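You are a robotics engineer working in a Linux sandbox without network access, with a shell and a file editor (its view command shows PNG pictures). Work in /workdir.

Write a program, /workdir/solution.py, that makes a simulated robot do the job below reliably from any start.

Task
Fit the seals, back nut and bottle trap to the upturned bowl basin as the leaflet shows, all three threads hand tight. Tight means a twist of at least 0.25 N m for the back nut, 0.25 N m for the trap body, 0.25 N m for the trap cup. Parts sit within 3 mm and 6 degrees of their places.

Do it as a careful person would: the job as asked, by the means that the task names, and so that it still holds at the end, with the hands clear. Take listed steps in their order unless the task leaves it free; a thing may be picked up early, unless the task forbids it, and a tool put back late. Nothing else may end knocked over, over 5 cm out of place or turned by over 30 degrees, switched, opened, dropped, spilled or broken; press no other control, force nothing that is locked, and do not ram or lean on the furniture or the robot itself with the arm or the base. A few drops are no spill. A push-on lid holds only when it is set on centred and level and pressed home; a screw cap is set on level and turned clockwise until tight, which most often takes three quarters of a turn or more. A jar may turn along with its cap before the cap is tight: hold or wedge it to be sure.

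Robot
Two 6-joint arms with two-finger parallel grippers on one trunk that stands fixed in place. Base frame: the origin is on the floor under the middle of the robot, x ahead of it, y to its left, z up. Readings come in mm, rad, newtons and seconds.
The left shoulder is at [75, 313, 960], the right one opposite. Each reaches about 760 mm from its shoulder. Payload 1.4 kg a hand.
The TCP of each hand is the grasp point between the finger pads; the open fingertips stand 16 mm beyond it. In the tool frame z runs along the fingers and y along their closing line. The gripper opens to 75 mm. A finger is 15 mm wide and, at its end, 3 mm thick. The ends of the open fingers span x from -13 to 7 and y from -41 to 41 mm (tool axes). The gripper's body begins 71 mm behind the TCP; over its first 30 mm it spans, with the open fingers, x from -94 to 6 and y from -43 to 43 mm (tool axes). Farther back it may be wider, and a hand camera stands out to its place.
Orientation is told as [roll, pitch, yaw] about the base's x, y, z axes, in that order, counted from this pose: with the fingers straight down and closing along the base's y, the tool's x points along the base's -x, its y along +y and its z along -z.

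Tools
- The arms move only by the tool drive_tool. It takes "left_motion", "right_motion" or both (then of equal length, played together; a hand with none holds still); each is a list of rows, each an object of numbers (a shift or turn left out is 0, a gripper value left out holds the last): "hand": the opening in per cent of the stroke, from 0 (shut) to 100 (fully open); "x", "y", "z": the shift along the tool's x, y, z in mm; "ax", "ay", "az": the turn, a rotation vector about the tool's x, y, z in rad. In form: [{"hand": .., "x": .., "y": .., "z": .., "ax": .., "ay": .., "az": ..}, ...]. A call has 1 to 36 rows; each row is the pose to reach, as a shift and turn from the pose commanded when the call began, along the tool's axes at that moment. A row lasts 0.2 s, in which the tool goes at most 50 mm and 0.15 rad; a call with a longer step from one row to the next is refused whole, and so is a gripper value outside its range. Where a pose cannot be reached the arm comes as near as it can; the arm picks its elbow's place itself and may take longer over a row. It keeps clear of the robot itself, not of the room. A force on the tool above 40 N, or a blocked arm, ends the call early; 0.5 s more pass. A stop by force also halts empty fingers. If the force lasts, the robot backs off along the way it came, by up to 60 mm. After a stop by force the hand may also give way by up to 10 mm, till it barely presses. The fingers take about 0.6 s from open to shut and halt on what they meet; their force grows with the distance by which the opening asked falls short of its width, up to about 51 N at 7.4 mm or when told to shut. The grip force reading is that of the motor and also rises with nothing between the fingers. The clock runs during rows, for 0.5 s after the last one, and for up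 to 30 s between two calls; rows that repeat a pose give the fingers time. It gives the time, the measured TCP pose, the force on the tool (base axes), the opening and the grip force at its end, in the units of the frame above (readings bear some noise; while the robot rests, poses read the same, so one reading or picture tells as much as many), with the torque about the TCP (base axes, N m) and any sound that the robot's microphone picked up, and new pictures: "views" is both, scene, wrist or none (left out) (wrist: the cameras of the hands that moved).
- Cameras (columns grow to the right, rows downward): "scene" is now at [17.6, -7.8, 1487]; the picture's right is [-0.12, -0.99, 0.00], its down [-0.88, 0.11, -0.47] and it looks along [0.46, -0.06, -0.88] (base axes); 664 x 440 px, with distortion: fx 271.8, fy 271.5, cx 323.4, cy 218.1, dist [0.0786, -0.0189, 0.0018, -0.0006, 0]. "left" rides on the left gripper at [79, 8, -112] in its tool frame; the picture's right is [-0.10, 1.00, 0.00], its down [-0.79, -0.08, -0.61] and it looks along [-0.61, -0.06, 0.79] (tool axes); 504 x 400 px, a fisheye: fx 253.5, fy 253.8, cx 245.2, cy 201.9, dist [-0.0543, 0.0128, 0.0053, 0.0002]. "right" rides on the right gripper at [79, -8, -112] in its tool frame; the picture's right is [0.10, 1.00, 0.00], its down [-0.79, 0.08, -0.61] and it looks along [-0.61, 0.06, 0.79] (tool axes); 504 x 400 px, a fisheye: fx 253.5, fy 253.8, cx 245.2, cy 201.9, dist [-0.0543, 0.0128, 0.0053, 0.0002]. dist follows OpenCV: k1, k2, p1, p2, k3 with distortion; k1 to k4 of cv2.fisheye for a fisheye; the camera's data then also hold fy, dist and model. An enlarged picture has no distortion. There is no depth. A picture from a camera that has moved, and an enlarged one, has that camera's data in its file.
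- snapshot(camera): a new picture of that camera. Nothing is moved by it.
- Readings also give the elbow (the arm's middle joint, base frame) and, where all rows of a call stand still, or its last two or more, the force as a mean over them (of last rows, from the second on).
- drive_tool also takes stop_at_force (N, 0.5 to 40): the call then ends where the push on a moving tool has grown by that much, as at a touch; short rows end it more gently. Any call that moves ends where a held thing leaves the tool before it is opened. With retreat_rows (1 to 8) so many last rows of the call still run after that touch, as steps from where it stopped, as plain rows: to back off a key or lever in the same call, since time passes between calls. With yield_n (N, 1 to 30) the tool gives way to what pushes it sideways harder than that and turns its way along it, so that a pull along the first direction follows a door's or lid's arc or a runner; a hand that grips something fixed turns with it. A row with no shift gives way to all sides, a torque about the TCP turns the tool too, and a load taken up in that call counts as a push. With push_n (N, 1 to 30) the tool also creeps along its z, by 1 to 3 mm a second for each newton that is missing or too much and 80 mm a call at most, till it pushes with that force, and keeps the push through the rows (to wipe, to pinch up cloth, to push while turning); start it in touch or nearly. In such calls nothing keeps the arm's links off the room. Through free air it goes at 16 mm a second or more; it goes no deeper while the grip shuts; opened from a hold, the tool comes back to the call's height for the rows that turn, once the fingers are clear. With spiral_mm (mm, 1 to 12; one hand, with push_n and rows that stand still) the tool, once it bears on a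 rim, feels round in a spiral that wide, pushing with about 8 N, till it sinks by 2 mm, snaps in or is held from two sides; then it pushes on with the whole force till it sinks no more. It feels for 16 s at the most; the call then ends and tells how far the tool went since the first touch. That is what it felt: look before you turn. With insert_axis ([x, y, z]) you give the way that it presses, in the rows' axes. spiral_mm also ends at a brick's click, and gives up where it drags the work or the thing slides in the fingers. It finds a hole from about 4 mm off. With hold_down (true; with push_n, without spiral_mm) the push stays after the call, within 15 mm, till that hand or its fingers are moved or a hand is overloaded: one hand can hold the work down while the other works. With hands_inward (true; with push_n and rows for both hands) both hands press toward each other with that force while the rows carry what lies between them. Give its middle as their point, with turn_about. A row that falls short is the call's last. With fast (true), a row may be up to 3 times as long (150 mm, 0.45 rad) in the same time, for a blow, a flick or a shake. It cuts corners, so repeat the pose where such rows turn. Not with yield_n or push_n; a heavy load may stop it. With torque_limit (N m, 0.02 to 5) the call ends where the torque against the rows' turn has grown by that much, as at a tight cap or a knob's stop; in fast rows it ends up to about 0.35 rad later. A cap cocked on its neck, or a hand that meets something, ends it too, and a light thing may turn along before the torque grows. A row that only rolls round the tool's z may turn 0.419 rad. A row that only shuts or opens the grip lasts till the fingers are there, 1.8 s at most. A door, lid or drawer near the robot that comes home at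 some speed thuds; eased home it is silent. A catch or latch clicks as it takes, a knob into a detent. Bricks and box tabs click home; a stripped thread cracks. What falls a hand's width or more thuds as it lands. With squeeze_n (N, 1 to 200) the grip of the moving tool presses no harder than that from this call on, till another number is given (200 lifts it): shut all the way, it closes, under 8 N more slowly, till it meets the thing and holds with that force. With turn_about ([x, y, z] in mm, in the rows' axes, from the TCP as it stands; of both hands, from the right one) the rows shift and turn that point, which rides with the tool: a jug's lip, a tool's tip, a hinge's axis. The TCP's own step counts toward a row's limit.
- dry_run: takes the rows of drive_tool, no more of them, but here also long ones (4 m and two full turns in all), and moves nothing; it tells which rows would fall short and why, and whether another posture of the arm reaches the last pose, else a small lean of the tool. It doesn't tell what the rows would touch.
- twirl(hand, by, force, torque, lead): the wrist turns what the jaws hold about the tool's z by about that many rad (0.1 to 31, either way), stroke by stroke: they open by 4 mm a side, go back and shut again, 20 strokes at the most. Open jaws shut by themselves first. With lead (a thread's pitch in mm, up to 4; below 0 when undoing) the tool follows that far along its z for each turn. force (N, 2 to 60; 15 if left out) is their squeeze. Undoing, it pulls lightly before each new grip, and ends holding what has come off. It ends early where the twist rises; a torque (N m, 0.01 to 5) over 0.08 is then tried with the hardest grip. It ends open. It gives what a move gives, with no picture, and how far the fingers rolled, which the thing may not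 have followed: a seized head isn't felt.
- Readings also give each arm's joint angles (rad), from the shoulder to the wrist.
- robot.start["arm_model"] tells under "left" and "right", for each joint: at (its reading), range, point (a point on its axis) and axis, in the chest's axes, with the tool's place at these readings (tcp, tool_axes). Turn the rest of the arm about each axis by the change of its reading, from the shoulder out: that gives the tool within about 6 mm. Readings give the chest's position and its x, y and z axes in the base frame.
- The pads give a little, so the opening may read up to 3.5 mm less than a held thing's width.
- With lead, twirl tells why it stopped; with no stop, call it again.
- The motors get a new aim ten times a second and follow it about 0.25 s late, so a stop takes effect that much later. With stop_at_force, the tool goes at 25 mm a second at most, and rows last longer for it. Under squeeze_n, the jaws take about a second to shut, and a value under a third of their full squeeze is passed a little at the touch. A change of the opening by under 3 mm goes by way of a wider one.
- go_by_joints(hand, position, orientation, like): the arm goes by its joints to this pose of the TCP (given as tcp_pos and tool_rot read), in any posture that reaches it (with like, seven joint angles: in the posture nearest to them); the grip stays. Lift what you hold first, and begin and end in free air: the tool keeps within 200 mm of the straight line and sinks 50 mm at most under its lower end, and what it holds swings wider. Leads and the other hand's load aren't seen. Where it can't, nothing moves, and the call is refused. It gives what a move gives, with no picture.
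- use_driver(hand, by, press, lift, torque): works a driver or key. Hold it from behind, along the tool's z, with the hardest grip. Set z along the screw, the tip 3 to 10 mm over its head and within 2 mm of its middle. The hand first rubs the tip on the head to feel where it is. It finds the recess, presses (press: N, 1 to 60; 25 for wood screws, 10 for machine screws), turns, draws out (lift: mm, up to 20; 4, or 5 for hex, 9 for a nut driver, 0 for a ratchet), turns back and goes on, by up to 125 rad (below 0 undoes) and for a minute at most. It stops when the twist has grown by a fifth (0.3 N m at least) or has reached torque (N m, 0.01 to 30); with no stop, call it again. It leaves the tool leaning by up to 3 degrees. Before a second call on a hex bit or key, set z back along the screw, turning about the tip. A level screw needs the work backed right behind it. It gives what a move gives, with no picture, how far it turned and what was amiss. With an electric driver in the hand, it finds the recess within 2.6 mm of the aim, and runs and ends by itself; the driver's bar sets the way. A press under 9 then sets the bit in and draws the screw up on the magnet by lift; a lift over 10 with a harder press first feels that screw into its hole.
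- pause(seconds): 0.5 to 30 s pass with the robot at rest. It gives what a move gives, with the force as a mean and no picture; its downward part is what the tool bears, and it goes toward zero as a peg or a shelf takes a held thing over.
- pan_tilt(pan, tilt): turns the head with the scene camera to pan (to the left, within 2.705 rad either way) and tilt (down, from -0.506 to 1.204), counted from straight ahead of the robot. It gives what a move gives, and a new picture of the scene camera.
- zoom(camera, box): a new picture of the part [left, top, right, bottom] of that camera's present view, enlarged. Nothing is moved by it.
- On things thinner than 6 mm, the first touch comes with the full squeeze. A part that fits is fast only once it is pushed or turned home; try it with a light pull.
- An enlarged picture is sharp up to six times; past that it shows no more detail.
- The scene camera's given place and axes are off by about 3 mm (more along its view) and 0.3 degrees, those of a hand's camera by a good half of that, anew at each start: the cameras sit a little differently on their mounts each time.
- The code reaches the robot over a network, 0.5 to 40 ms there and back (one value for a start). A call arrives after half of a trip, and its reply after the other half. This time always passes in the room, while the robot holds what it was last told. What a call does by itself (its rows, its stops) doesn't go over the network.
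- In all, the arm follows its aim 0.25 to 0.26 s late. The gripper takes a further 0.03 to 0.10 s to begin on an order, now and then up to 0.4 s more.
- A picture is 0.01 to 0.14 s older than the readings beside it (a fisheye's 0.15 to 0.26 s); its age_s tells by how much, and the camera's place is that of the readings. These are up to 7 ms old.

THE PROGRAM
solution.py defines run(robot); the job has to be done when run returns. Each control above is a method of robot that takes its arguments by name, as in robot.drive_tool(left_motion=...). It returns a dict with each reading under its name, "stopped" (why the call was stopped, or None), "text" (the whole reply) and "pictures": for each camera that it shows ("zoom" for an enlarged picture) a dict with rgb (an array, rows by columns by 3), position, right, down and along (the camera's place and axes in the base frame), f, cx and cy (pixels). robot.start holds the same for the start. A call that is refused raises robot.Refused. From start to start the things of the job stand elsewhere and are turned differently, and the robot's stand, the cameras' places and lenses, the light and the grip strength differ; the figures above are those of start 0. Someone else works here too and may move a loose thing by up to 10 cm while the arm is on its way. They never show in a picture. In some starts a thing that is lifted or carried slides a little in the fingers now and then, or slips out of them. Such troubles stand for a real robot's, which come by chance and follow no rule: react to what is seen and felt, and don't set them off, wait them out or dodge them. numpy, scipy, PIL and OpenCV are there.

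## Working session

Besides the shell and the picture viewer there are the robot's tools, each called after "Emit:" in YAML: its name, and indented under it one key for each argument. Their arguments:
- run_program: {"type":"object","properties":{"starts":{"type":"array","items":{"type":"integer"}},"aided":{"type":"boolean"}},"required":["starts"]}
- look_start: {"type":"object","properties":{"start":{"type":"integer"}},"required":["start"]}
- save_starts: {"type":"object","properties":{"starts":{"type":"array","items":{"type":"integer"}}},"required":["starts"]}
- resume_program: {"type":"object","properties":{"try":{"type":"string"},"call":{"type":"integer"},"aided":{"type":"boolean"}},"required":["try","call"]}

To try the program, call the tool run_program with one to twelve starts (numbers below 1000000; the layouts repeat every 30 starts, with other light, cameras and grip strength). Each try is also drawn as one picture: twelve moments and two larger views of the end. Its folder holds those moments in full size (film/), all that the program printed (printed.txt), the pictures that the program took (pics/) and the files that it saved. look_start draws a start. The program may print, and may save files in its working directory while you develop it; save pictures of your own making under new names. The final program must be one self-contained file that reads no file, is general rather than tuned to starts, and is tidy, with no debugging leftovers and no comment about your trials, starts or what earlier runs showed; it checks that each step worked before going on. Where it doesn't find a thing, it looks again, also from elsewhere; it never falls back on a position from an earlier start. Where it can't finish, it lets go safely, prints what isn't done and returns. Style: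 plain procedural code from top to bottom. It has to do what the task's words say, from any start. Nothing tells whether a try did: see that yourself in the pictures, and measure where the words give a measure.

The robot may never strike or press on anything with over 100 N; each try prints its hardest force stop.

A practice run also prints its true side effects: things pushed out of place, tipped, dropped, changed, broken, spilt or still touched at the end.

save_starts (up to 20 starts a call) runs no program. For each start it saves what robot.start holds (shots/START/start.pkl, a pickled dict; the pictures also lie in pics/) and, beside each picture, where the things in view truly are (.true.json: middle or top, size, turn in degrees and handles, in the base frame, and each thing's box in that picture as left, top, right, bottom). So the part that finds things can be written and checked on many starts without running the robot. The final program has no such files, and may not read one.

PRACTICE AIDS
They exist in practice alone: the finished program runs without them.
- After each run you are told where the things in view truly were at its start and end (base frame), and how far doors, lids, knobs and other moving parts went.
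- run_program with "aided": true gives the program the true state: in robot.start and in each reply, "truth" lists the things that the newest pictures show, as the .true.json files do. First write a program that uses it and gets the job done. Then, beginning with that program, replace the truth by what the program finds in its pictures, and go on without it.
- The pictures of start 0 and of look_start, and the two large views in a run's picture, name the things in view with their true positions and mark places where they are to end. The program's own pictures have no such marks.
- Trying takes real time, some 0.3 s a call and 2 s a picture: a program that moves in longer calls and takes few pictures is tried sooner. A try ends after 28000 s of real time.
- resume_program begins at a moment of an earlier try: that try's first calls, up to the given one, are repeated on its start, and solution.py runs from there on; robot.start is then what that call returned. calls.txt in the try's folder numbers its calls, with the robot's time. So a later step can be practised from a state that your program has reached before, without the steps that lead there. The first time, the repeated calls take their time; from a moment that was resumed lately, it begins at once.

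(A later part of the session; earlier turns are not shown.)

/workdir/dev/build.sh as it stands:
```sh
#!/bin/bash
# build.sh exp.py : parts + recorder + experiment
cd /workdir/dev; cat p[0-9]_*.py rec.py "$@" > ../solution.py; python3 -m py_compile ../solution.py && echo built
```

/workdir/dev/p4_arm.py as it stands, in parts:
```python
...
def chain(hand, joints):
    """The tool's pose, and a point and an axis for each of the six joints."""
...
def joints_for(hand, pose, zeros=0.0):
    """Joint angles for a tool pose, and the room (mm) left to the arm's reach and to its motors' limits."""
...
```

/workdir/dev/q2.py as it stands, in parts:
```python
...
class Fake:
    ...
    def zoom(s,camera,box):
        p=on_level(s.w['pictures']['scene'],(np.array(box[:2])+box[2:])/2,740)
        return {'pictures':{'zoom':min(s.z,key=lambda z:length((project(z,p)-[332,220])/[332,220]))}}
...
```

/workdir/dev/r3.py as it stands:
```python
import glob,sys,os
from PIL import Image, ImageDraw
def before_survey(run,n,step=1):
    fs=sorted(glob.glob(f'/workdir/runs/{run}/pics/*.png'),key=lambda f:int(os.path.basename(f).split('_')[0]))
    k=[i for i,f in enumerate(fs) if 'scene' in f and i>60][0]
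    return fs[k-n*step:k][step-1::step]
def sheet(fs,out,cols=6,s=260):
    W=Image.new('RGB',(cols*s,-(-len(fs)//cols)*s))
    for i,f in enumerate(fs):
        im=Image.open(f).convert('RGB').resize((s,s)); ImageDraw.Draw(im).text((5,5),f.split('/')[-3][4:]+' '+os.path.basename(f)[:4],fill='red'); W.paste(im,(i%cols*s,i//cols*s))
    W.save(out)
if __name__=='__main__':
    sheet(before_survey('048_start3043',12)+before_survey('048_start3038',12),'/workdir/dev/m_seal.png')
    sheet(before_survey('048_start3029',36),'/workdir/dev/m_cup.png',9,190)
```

View /workdir/dev/m_washer2.png

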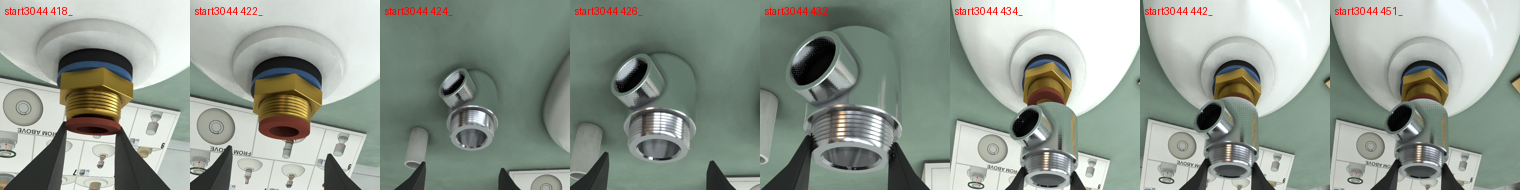

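Emit:
run_program:
  starts: [3031,3032,3036,3041,3047,3040,3037,3046]

```text
start 3031: the program ran to its end; ended at 1183 s after 636 calls; force stops 0; side effects: none; picture: runs/049_start3031/film.png
truly, at the start (base frame, mm): thick seal middle [693.0, 251.0, 729.0], turned 141.0 degrees; slip washer middle [438.0, 249.0, 742.0], turned -80.0 degrees; stepped washer middle [451.0, 175.0, 745.0], turned -80.0 degrees; dip tube middle [648.0, -455.0, 756.0], turned -11.0 degrees; cup seal middle [464.0, 102.0, 742.0], turned -80.0 degrees; back nut middle [355.0, -138.0, 731.0], turned -86.0 degrees; trap body middle [461.0, -448.0, 758.0], turned 115.0 degrees; trap cup middle [578.0, -390.0, 751.0], turned -117.0 degrees; washer board middle [451.0, 175.0, 732.0], turned -80.0 degrees; bowl basin middle [535.0, -150.0, 782.0], turned -90.0 degrees
truly, at the end (base frame, mm): thick seal middle [534.0, -150.0, 803.0], turned 101.0 degrees; slip washer middle [534.0, -150.0, 810.0], turned -87.0 degrees; stepped washer middle [535.0, -151.0, 837.0], turned -121.0 degrees; dip tube middle [535.0, -150.0, 892.0], turned 19.0 degrees; cup seal middle [535.0, -150.0, 883.0], turned -116.0 degrees; back nut middle [534.0, -150.0, 818.0], turned -79.0 degrees; trap body middle [531.0, -155.0, 864.0], turned 145.0 degrees; trap cup middle [534.0, -150.0, 911.0], turned -93.0 degrees
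The back nut is down, at a twist of 0.64 N m.
The trap body is down, at a twist of 0.71 N m.
The trap cup is down, at a twist of 0.54 N m.
All parts are seen in their seats, and all three threads were felt to be tight.

start 3032: the program ran to its end; ended at 1146 s after 590 calls; force stops 0; side effects: none; picture: runs/049_start3032/film.png
truly, at the start (base frame, mm): thick seal middle [550.0, 207.0, 729.0], turned 109.0 degrees; slip washer middle [435.0, 193.0, 742.0], turned -96.0 degrees; stepped washer middle [427.0, 118.0, 745.0], turned -96.0 degrees; dip tube middle [491.0, -416.0, 756.0], turned -31.0 degrees; cup seal middle [419.0, 43.0, 742.0], turned -96.0 degrees; back nut middle [597.0, 13.0, 731.0], turned -120.0 degrees; trap body middle [488.0, -611.0, 758.0], turned 56.0 degrees; trap cup middle [751.0, -444.0, 751.0], turned 53.0 degrees; bowl basin middle [535.0, -200.0, 782.0], turned -90.0 degrees; washer board middle [427.0, 118.0, 732.0], turned -96.0 degrees
truly, at the end (base frame, mm): thick seal middle [534.0, -200.0, 803.0], turned 81.0 degrees; slip washer middle [534.0, -200.0, 810.0], turned -136.0 degrees; stepped washer middle [533.0, -200.0, 837.0], turned -136.0 degrees; dip tube middle [534.0, -201.0, 892.0], turned -7.0 degrees; cup seal middle [534.0, -200.0, 883.0], turned -129.0 degrees; back nut middle [534.0, -200.0, 818.0], turned -150.0 degrees; trap body middle [528.0, -201.0, 864.0], turned 96.0 degrees; trap cup middle [534.0, -200.0, 911.0], turned 60.0 degrees
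Trouble at the step fit (thick seal): it isn't where it lay.
The back nut is down, at a twist of 0.60 N m.
The trap body is down, at a twist of 0.50 N m.
The trap cup is down, at a twist of 0.43 N m.
All parts are seen in their seats, and all three threads were felt to be tight.

start 3036: the program ran to its end; ended at 1287 s after 691 calls; force stops 0; side effects: none; picture: runs/049_start3036/film.png
truly, at the start (base frame, mm): thick seal middle [647.0, 118.0, 729.0], turned 129.0 degrees; slip washer middle [467.0, 194.0, 742.0], turned -93.0 degrees; stepped washer middle [463.0, 119.0, 745.0], turned -93.0 degrees; dip tube middle [437.0, -342.0, 756.0], turned -98.0 degrees; cup seal middle [459.0, 45.0, 742.0], turned -93.0 degrees; back nut middle [562.0, 218.0, 731.0], turned 82.0 degrees; trap body middle [428.0, -545.0, 758.0], turned -10.0 degrees; trap cup middle [678.0, -361.0, 751.0], turned 64.0 degrees; bowl basin middle [585.0, -150.0, 782.0], turned -90.0 degrees; washer board middle [463.0, 119.0, 732.0], turned -93.0 degrees
truly, at the end (base frame, mm): thick seal middle [585.0, -150.0, 803.0], turned 119.0 degrees; slip washer middle [585.0, -150.0, 810.0], turned -126.0 degrees; stepped washer middle [585.0, -151.0, 837.0], turned -124.0 degrees; dip tube middle [585.0, -150.0, 892.0], turned -70.0 degrees; cup seal middle [585.0, -150.0, 883.0], turned -118.0 degrees; back nut middle [584.0, -150.0, 818.0], turned 44.0 degrees; trap body middle [581.0, -145.0, 864.0], turned 31.0 degrees; trap cup middle [584.0, -150.0, 911.0], turned 83.0 degrees
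The back nut is down, at a twist of 0.46 N m.
The trap body is down, at a twist of 0.53 N m.
The trap cup is down, at a twist of 0.54 N m.
All parts are seen in their seats, and all three threads were felt to be tight.

start 3041: the program ran to its end; ended at 1166 s after 591 calls; force stops 0; side effects: none; picture: runs/049_start3041/film.png
truly, at the start (base frame, mm): thick seal middle [541.0, 290.0, 729.0], turned 5.0 degrees; slip washer middle [423.0, 129.0, 742.0], turned -84.0 degrees; stepped washer middle [430.0, 54.0, 745.0], turned -84.0 degrees; dip tube middle [459.0, -481.0, 756.0], turned 158.0 degrees; cup seal middle [437.0, -20.0, 742.0], turned -84.0 degrees; back nut middle [677.0, 207.0, 731.0], turned 101.0 degrees; trap body middle [524.0, -373.0, 758.0], turned -111.0 degrees; trap cup middle [622.0, -389.0, 751.0], turned 131.0 degrees; bowl basin middle [535.0, -200.0, 782.0], turned -90.0 degrees; washer board middle [430.0, 54.0, 732.0], turned -84.0 degrees
truly, at the end (base frame, mm): thick seal middle [534.0, -200.0, 803.0], turned -36.0 degrees; slip washer middle [535.0, -200.0, 810.0], turned -135.0 degrees; stepped washer middle [534.0, -201.0, 837.0], turned -136.0 degrees; dip tube middle [535.0, -200.0, 892.0], turned -162.0 degrees; cup seal middle [534.0, -200.0, 883.0], turned -127.0 degrees; back nut middle [534.0, -200.0, 818.0], turned 32.0 degrees; trap body middle [540.0, -204.0, 864.0], turned -121.0 degrees; trap cup middle [534.0, -200.0, 911.0], turned 141.0 degrees
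The back nut is down, at a twist of 0.56 N m.
The trap body is down, at a twist of 0.62 N m.
The trap cup is down, at a twist of 0.49 N m.
All parts are seen in their seats, and all three threads were felt to be tight.

start 3047: the program ran to its end; ended at 1201 s after 616 calls; force stops 0; side effects: none; picture: runs/049_start3047/film.png
truly, at the start (base frame, mm): thick seal middle [763.0, 285.0, 729.0], turned 71.0 degrees; slip washer middle [464.0, 325.0, 742.0], turned -98.0 degrees; stepped washer middle [454.0, 251.0, 745.0], turned -98.0 degrees; dip tube middle [502.0, -290.0, 756.0], turned 68.0 degrees; cup seal middle [443.0, 177.0, 742.0], turned -98.0 degrees; back nut middle [590.0, 196.0, 731.0], turned -63.0 degrees; trap body middle [409.0, -412.0, 758.0], turned -105.0 degrees; trap cup middle [588.0, -274.0, 751.0], turned -66.0 degrees; washer board middle [454.0, 251.0, 732.0], turned -98.0 degrees
truly, at the end (base frame, mm): thick seal middle [534.0, -50.0, 803.0], turned 23.0 degrees; slip washer middle [535.0, -51.0, 810.0], turned -84.0 degrees; stepped washer middle [535.0, -49.0, 837.0], turned -81.0 degrees; dip tube middle [535.0, -50.0, 892.0], turned 98.0 degrees; cup seal middle [535.0, -50.0, 883.0], turned -107.0 degrees; back nut middle [535.0, -50.0, 818.0], turned -80.0 degrees; trap body middle [541.0, -47.0, 864.0], turned -64.0 degrees; trap cup middle [535.0, -50.0, 911.0], turned -43.0 degrees; washer board middle [454.0, 251.0, 732.0], turned -98.0 degrees
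The back nut is down, at a twist of 0.67 N m.
The trap body is down, at a twist of 0.69 N m.
The trap cup is down, at a twist of 0.50 N m.
All parts are seen in their seats, and all three threads were felt to be tight.

start 3040: the program ran to its end; ended at 1370 s after 725 calls; force stops 0; side effects: none; picture: runs/049_start3040/film.png
truly, at the start (base frame, mm): thick seal middle [557.0, 237.0, 729.0], turned -32.0 degrees; slip washer middle [364.0, 186.0, 742.0], turned -84.0 degrees; stepped washer middle [372.0, 112.0, 745.0], turned -84.0 degrees; dip tube middle [566.0, -576.0, 756.0], turned -81.0 degrees; cup seal middle [380.0, 37.0, 742.0], turned -84.0 degrees; back nut middle [669.0, 86.0, 731.0], turned 125.0 degrees; trap body middle [541.0, -482.0, 758.0], turned 88.0 degrees; trap cup middle [637.0, -430.0, 751.0], turned 104.0 degrees; washer board middle [372.0, 112.0, 732.0], turned -84.0 degrees; bowl basin middle [535.0, -150.0, 782.0], turned -90.0 degrees
truly, at the end (base frame, mm): thick seal middle [535.0, -151.0, 803.0], turned -64.0 degrees; slip washer middle [534.0, -150.0, 810.0], turned -126.0 degrees; stepped washer middle [534.0, -150.0, 837.0], turned -125.0 degrees; dip tube middle [536.0, -151.0, 892.0], turned -34.0 degrees; cup seal middle [534.0, -150.0, 883.0], turned -118.0 degrees; back nut middle [534.0, -150.0, 818.0], turned 100.0 degrees; trap body middle [529.0, -153.0, 864.0], turned 116.0 degrees; trap cup middle [534.0, -150.0, 911.0], turned -114.0 degrees
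The back nut is down, at a twist of 0.64 N m.
The trap body is down, at a twist of 0.56 N m.
Trouble at the step fit (trap cup): stopped in row 14 (right hand): the held thing left the tool; the commanded pose is now the measured one.
Trouble at the step fit (trap cup): stopped in row 8 (right hand): the held thing left the tool; the commanded pose is now the measured one.
Trouble at the step fit (trap cup): stopped in row 8 (left hand): the arm was blocked; the commanded pose is now the measured one.
The trap cup is down, at a twist of 0.57 N m.
All parts are seen in their seats, and all three threads were felt to be tight.

start 3037: the program ran to its end; ended at 1190 s after 639 calls; force stops 0; side effects: none; picture: runs/049_start3037/film.png
truly, at the start (base frame, mm): thick seal middle [674.0, 320.0, 729.0], turned 10.0 degrees; slip washer middle [469.0, 308.0, 742.0], turned -86.0 degrees; stepped washer middle [473.0, 234.0, 745.0], turned -86.0 degrees; dip tube middle [364.0, -258.0, 756.0], turned 67.0 degrees; cup seal middle [478.0, 159.0, 742.0], turned -86.0 degrees; back nut middle [376.0, 229.0, 731.0], turned 11.0 degrees; trap body middle [578.0, -233.0, 758.0], turned 170.0 degrees; trap cup middle [571.0, -371.0, 751.0], turned -106.0 degrees; washer board middle [473.0, 234.0, 732.0], turned -86.0 degrees; bowl basin middle [535.0, -50.0, 782.0], turned -90.0 degrees
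truly, at the end (base frame, mm): thick seal middle [534.0, -51.0, 803.0], turned -31.0 degrees; slip washer middle [534.0, -51.0, 810.0], turned -85.0 degrees; stepped washer middle [533.0, -50.0, 837.0], turned -79.0 degrees; dip tube middle [534.0, -50.0, 892.0], turned 84.0 degrees; cup seal middle [533.0, -51.0, 883.0], turned -110.0 degrees; back nut middle [534.0, -50.0, 818.0], turned -21.0 degrees; trap body middle [534.0, -57.0, 864.0], turned 180.0 degrees; trap cup middle [534.0, -50.0, 911.0], turned -79.0 degrees
The back nut is down, at a twist of 0.84 N m.
The trap body is down, at a twist of 0.49 N m.
The trap cup is down, at a twist of 0.74 N m.
All parts are seen in their seats, and all three threads were felt to be tight.

start 3046: the program ran to its end; ended at 1488 s after 853 calls; force stops 0; side effects: none; picture: runs/049_start3046/film.png
truly, at the start (base frame, mm): thick seal middle [374.0, 315.0, 729.0], turned 14.0 degrees; slip washer middle [510.0, 317.0, 742.0], turned -71.0 degrees; stepped washer middle [534.0, 246.0, 745.0], turned -71.0 degrees; dip tube middle [517.0, -274.0, 756.0], turned 97.0 degrees; cup seal middle [558.0, 175.0, 742.0], turned -71.0 degrees; back nut middle [703.0, 130.0, 731.0], turned 137.0 degrees; trap body middle [437.0, -323.0, 758.0], turned 180.0 degrees; trap cup middle [365.0, -189.0, 751.0], turned -106.0 degrees; bowl basin middle [535.0, -100.0, 782.0], turned -90.0 degrees
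truly, at the end (base frame, mm): thick seal middle [534.0, -101.0, 803.0], turned 3.0 degrees; slip washer middle [534.0, -101.0, 810.0], turned -89.0 degrees; dip tube middle [535.0, -101.0, 892.0], turned 117.0 degrees; cup seal middle [535.0, -101.0, 883.0], turned -57.0 degrees; back nut middle [535.0, -100.0, 818.0], turned 99.0 degrees; trap body middle [536.0, -106.0, 864.0], turned -169.0 degrees; trap cup middle [535.0, -100.0, 911.0], turned -113.0 degrees
The back nut is down, at a twist of 0.80 N m.
The trap body is down, at a twist of 0.70 N m.
Trouble at the step fit (cup seal): it won't go onto the stack.
The trap cup is down, at a twist of 0.44 N m.
All parts are seen in their seats, and all three threads were felt to be tight.
```

View /workdir/runs/049_start3040/film.png

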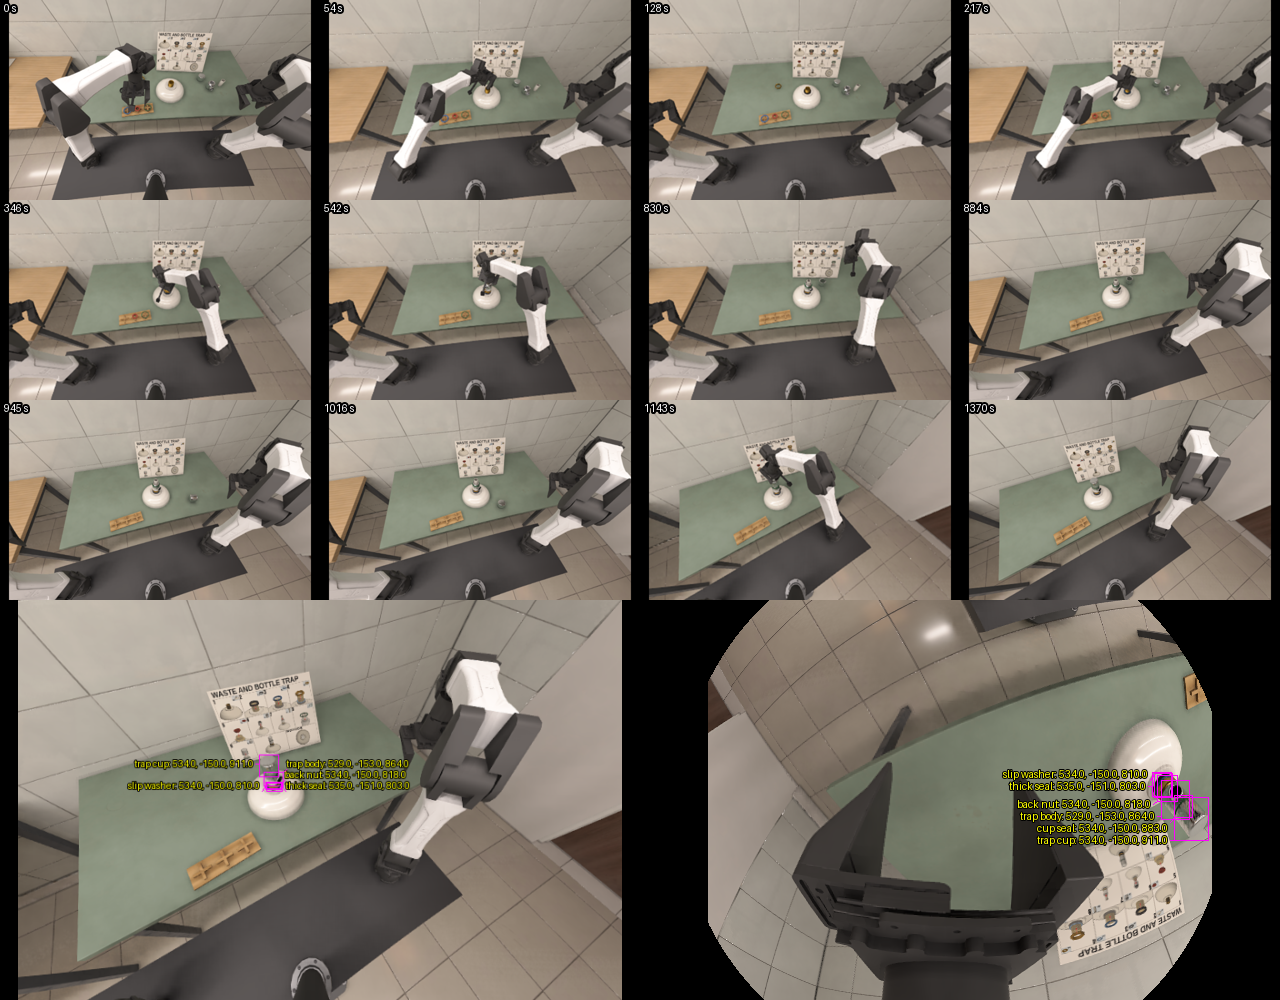

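```bash
cd /workdir/dev; awk '$2>900 && $2<1230' ../runs/049_start3040/calls.txt | awk '{printf "%s:%d:%s ", $1,$2,substr($4,1,2)}'; python3 -c "
from r3 import *
fs=sorted(glob.glob('/workdir/runs/049_start3040/pics/*.png'),key=lambda f:int(os.path.basename(f).split('_')[0]))
k=[i for i,f in enumerate(fs) if 'scene' in f and i>60]; print([os.path.basename(fs[i]) for i in k]); sheet(fs[k[0]-3:k[-1]+9][:40],'m_3040.png',8,200)"
```

```text
472:903:dr 473:903:zo 474:905:dr 475:905:zo 476:908:dr 477:909:dr 478:911:dr 479:913:dr 480:913:zo 481:921:dr 482:923:dr 483:925:dr 484:927:dr 485:929:dr 486:930:dr 487:931:go 488:932:dr 489:934:dr 490:934:go 491:935:go 492:936:dr 493:937:dr 494:943:dr 495:944:pa 496:944:zo 497:945:zo 498:945:zo 499:946:zo 500:948:pa 501:948:zo 502:948:zo 503:950:zo 504:953:pa 505:953:zo 506:953:zo 507:953:zo 508:954:zo 509:955:zo 510:961:dr 511:961:zo 512:968:dr 513:968:zo 514:971:dr 515:971:zo 516:974:dr 517:975:dr 518:977:dr 519:978:dr 520:979:dr 521:981:dr 522:982:dr 523:984:dr 524:984:zo 525:992:dr 526:995:dr 527:997:dr 528:999:dr 529:1001:dr 530:1002:dr 531:1003:go 532:1004:dr 533:1006:dr 534:1006:go 535:1007:go 536:1008:dr 537:1009:dr 538:1015:dr 539:1016:pa 540:1016:zo 541:1017:zo 542:1017:zo 543:1017:zo 544:1026:dr 545:1032:dr 546:1032:zo 547:1036:dr 548:1036:zo 549:1038:dr 550:1038:zo 551:1041:dr 552:1042:dr 553:1044:dr 554:1047:dr 555:1047:go 556:1048:go 557:1054:dr 558:1056:dr 559:1058:dr 560:1059:dr 561:1060:go 562:1061:dr 563:1062:dr 564:1063:dr 565:1065:dr 566:1072:dr 567:1076:dr 568:1077:go 569:1078:pa 570:1078:zo 571:1079:zo 572:1079:zo 573:1080:zo 574:1081:pa 575:1082:zo 576:1082:zo 577:1085:pa 578:1085:zo 579:1085:zo 580:1085:zo 581:1086:zo 582:1092:dr 583:1092:zo 584:1098:dr 585:1098:zo 586:1100:dr 587:1100:zo 588:1102:dr 589:1103:dr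 590:1105:dr 591:1107:dr 592:1107:zo 593:1115:dr 594:1116:dr 595:1116:zo 596:1120:dr 597:1121:dr 598:1122:dr 599:1123:dr 600:1123:zo 601:1125:dr 602:1126:dr 603:1127:dr 604:1129:dr 605:1130:dr 606:1131:dr 607:1132:dr 608:1132:zo 609:1133:dr 610:1135:dr 611:1136:dr 612:1137:dr 613:1138:dr 614:1138:zo 615:1140:dr 616:1142:dr 617:1143:go 618:1143:zo 619:1144:dr 620:1145:dr 621:1148:dr 622:1148:zo 623:1153:dr 624:1153:zo 625:1156:dr 626:1156:zo 627:1158:dr 628:1163:dr 629:1164:dr 630:1166:dr 631:1170:dr 632:1171:dr 633:1173:dr 634:1178:dr 635:1179:dr 636:1180:dr 637:1184:dr 638:1186:dr 639:1191:dr 640:1192:dr 641:1194:dr 642:1198:dr 643:1199:dr 644:1205:dr 645:1206:dr 646:1207:dr 647:1212:dr 648:1212:zo 649:1213:dr 650:1219:dr 651:1220:dr 652:1222:dr 653:1226:dr 654:1227:dr ['478_scene.png', '483_scene.png', '487_scene.png', '506_scene.png', '510_scene.png', '514_scene.png', '545_scene.png', '550_scene.png', '554_scene.png', '590_scene.png', '621_scene.png', '626_scene.png', '629_scene.png']
```

View /workdir/dev/m_3040.png

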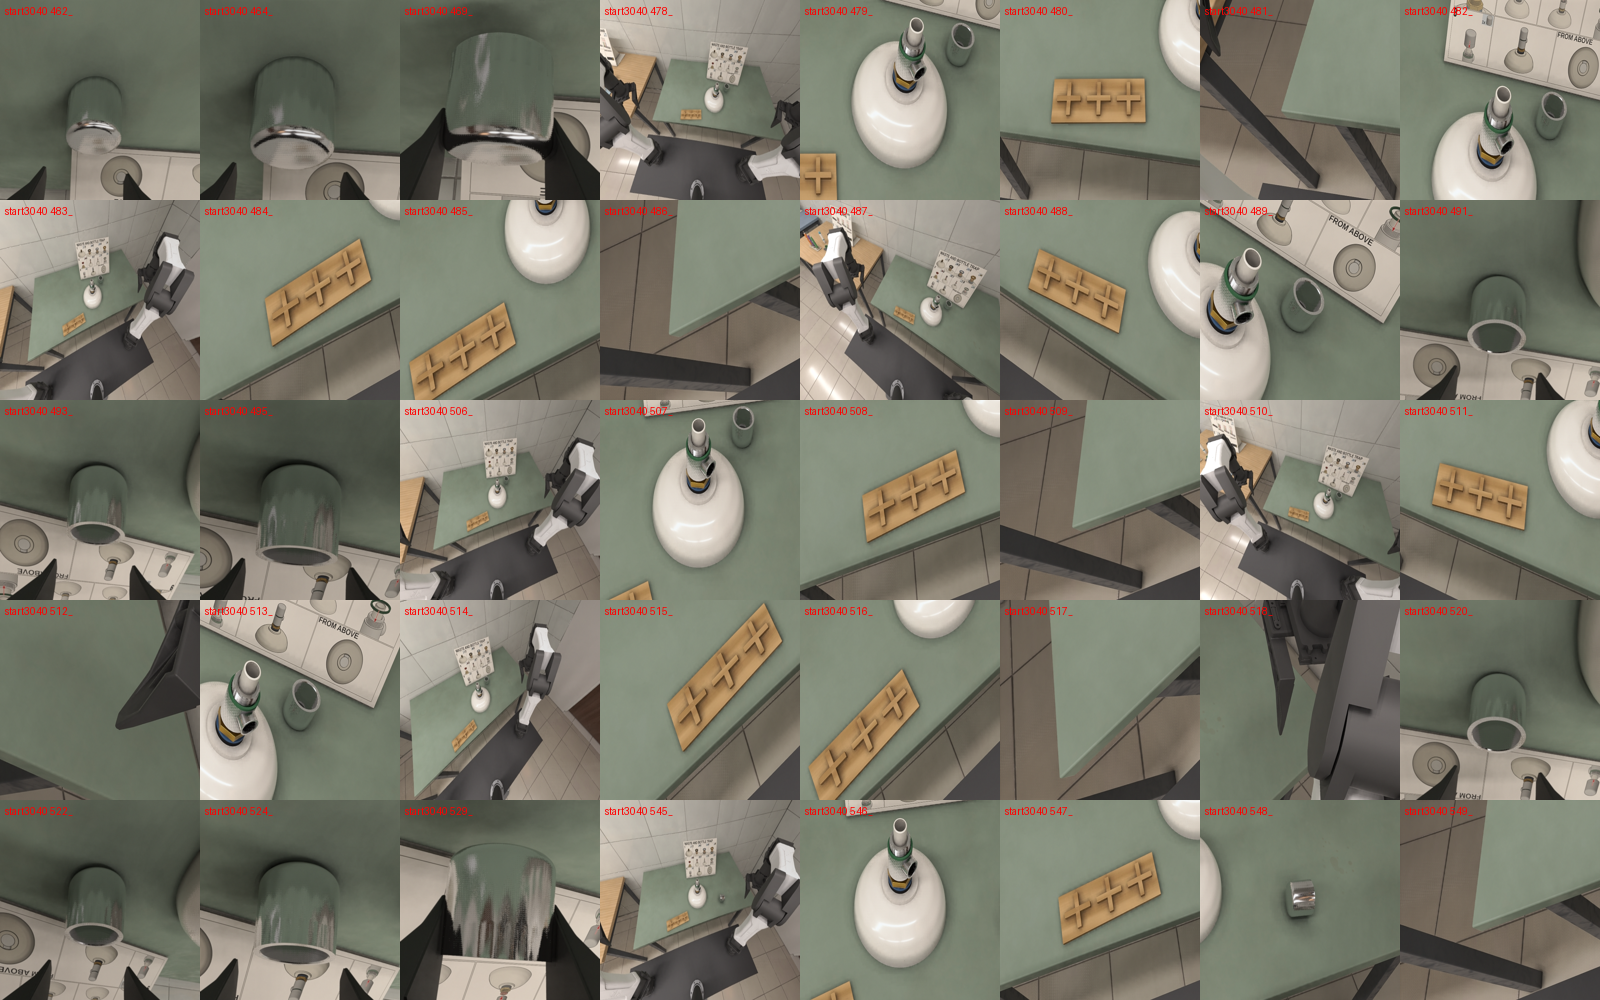

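```bash
cd /workdir/dev; cat > e17.py <<'E'

def run(robot):
    r=robot.start
    print('\n'.join(l for l in r['text'].split('\n') if 'left' in l or 'stop' in l)[:900])
    read = np.delete(np.array(r["left_joint angles"], float), 2)* [-1, 1, 1, 1, -1, -1] + [0, 0, 0, 0, math.pi, 0]
    print('joints',np.degrees(read),'room',joints_for('left',chain('left',read)[0])[1])
    robot.snapshot(camera='left'); robot.zoom(camera='scene',box=[200,130,460,330])
E
./build.sh e17.py
```

```text
built
```

Emit:
resume_program:
  try: "049_start3040"
  call: 554

```text
start 3040: the program ran to its end; ended at 1047 s after 2 calls; force stops 0; side effects: wt cup is still touched; picture: runs/050_start3040/film.png
truly, at the start (base frame, mm): thick seal middle [557.0, 237.0, 729.0], turned -32.0 degrees; slip washer middle [364.0, 186.0, 742.0], turned -84.0 degrees; stepped washer middle [372.0, 112.0, 745.0], turned -84.0 degrees; dip tube middle [566.0, -576.0, 756.0], turned -81.0 degrees; cup seal middle [380.0, 37.0, 742.0], turned -84.0 degrees; back nut middle [669.0, 86.0, 731.0], turned 125.0 degrees; trap body middle [541.0, -482.0, 758.0], turned 88.0 degrees; trap cup middle [637.0, -430.0, 751.0], turned 104.0 degrees; washer board middle [372.0, 112.0, 732.0], turned -84.0 degrees; bowl basin middle [535.0, -150.0, 782.0], turned -90.0 degrees
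truly, at the end (base frame, mm): thick seal middle [535.0, -151.0, 803.0], turned -64.0 degrees; slip washer middle [534.0, -150.0, 810.0], turned -126.0 degrees; dip tube middle [536.0, -151.0, 892.0], turned -31.0 degrees; cup seal middle [534.0, -150.0, 883.0], turned -115.0 degrees; back nut middle [534.0, -150.0, 818.0], turned 100.0 degrees; trap body middle [529.0, -153.0, 864.0], turned 119.0 degrees; trap cup middle [391.0, -318.0, 778.0], turned -113.0 degrees; bowl basin middle [534.0, -150.0, 782.0], turned -90.0 degrees; washer board middle [372.0, 112.0, 732.0], turned -84.0 degrees; leaflet middle [837.0, -273.0, 858.0], turned -97.0 degrees
left_tcp_pos: [366.0, -330.2, 836.1]
left_tool_rot: [-0.081, -1.14, -1.005]
left_force: [1.0, 0.3, -1.0]
left_ft_torque: [-0.1, -0.03, 0.02]
left_gripper_width: 55.9
left_finger_force: 58.2
left_joint angles: [1.122, 1.173, 0.0, 0.988, -0.161, 1.595, 0.049]
left_elbow: [177.7, 61.1, 1060.3]
left joints allow a turn about the tool's z of: [2.094, -1.92]
stops so far: 1
stopped in row 8 (left hand): the arm was blocked; the commanded pose is now the measured one
joints [-64.29 67.21 56.61 -9.22 88.61 -2.81] room 35.650576996379186
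```

```bash
cd /workdir/dev; cp bak26/solution.py ../solution.py; md5sum ../solution.py ../runs/049_start3040/solution.py; python3 -c "
from r3 import *
import numpy as np
key=lambda f:int(os.path.basename(f).split('_')[0])
a=sorted(glob.glob('/workdir/runs/050_start3040/pics/*.png'),key=key)[-2:]
fs=sorted(glob.glob('/workdir/runs/049_start3046/pics/*_zoom.png'),key=key); red=[]
for f in fs:
    x=np.asarray(Image.open(f).convert('RGB').resize((120,120))).astype(float)+5
    red.append(((x[...,0]>2.0*x[...,1])&(x[...,0]>2.0*x[...,2])&(x[...,1]<1.5*x[...,2])).mean())
k=[i for i,r in enumerate(red) if r>0.006][-2:]
sheet(a+[fs[i] for i in k],'m_last.png',2,520)"
```

```text
4aafea54e901e2653be0e625744554fd  ../solution.py
4aafea54e901e2653be0e625744554fd  ../runs/049_start3040/solution.py
```

View /workdir/dev/m_last.png

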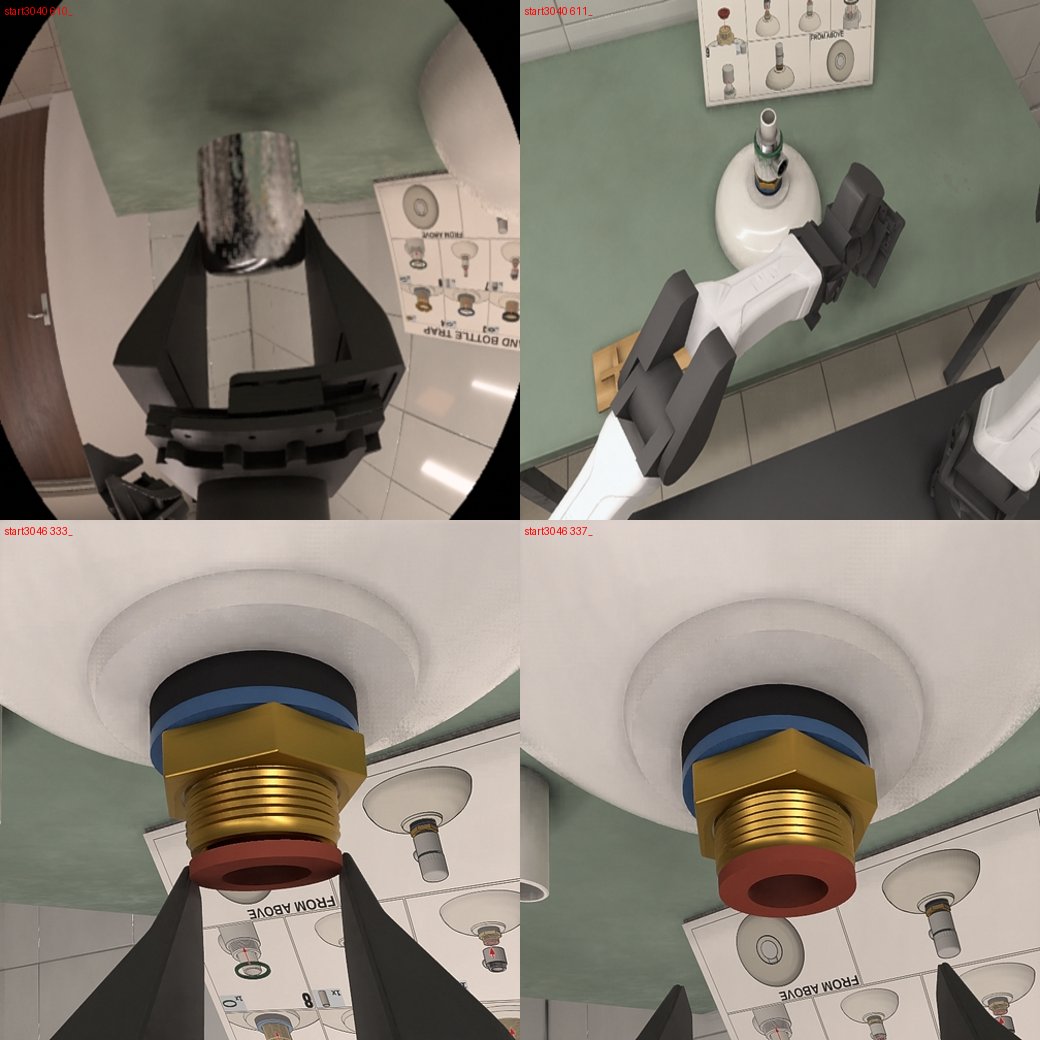

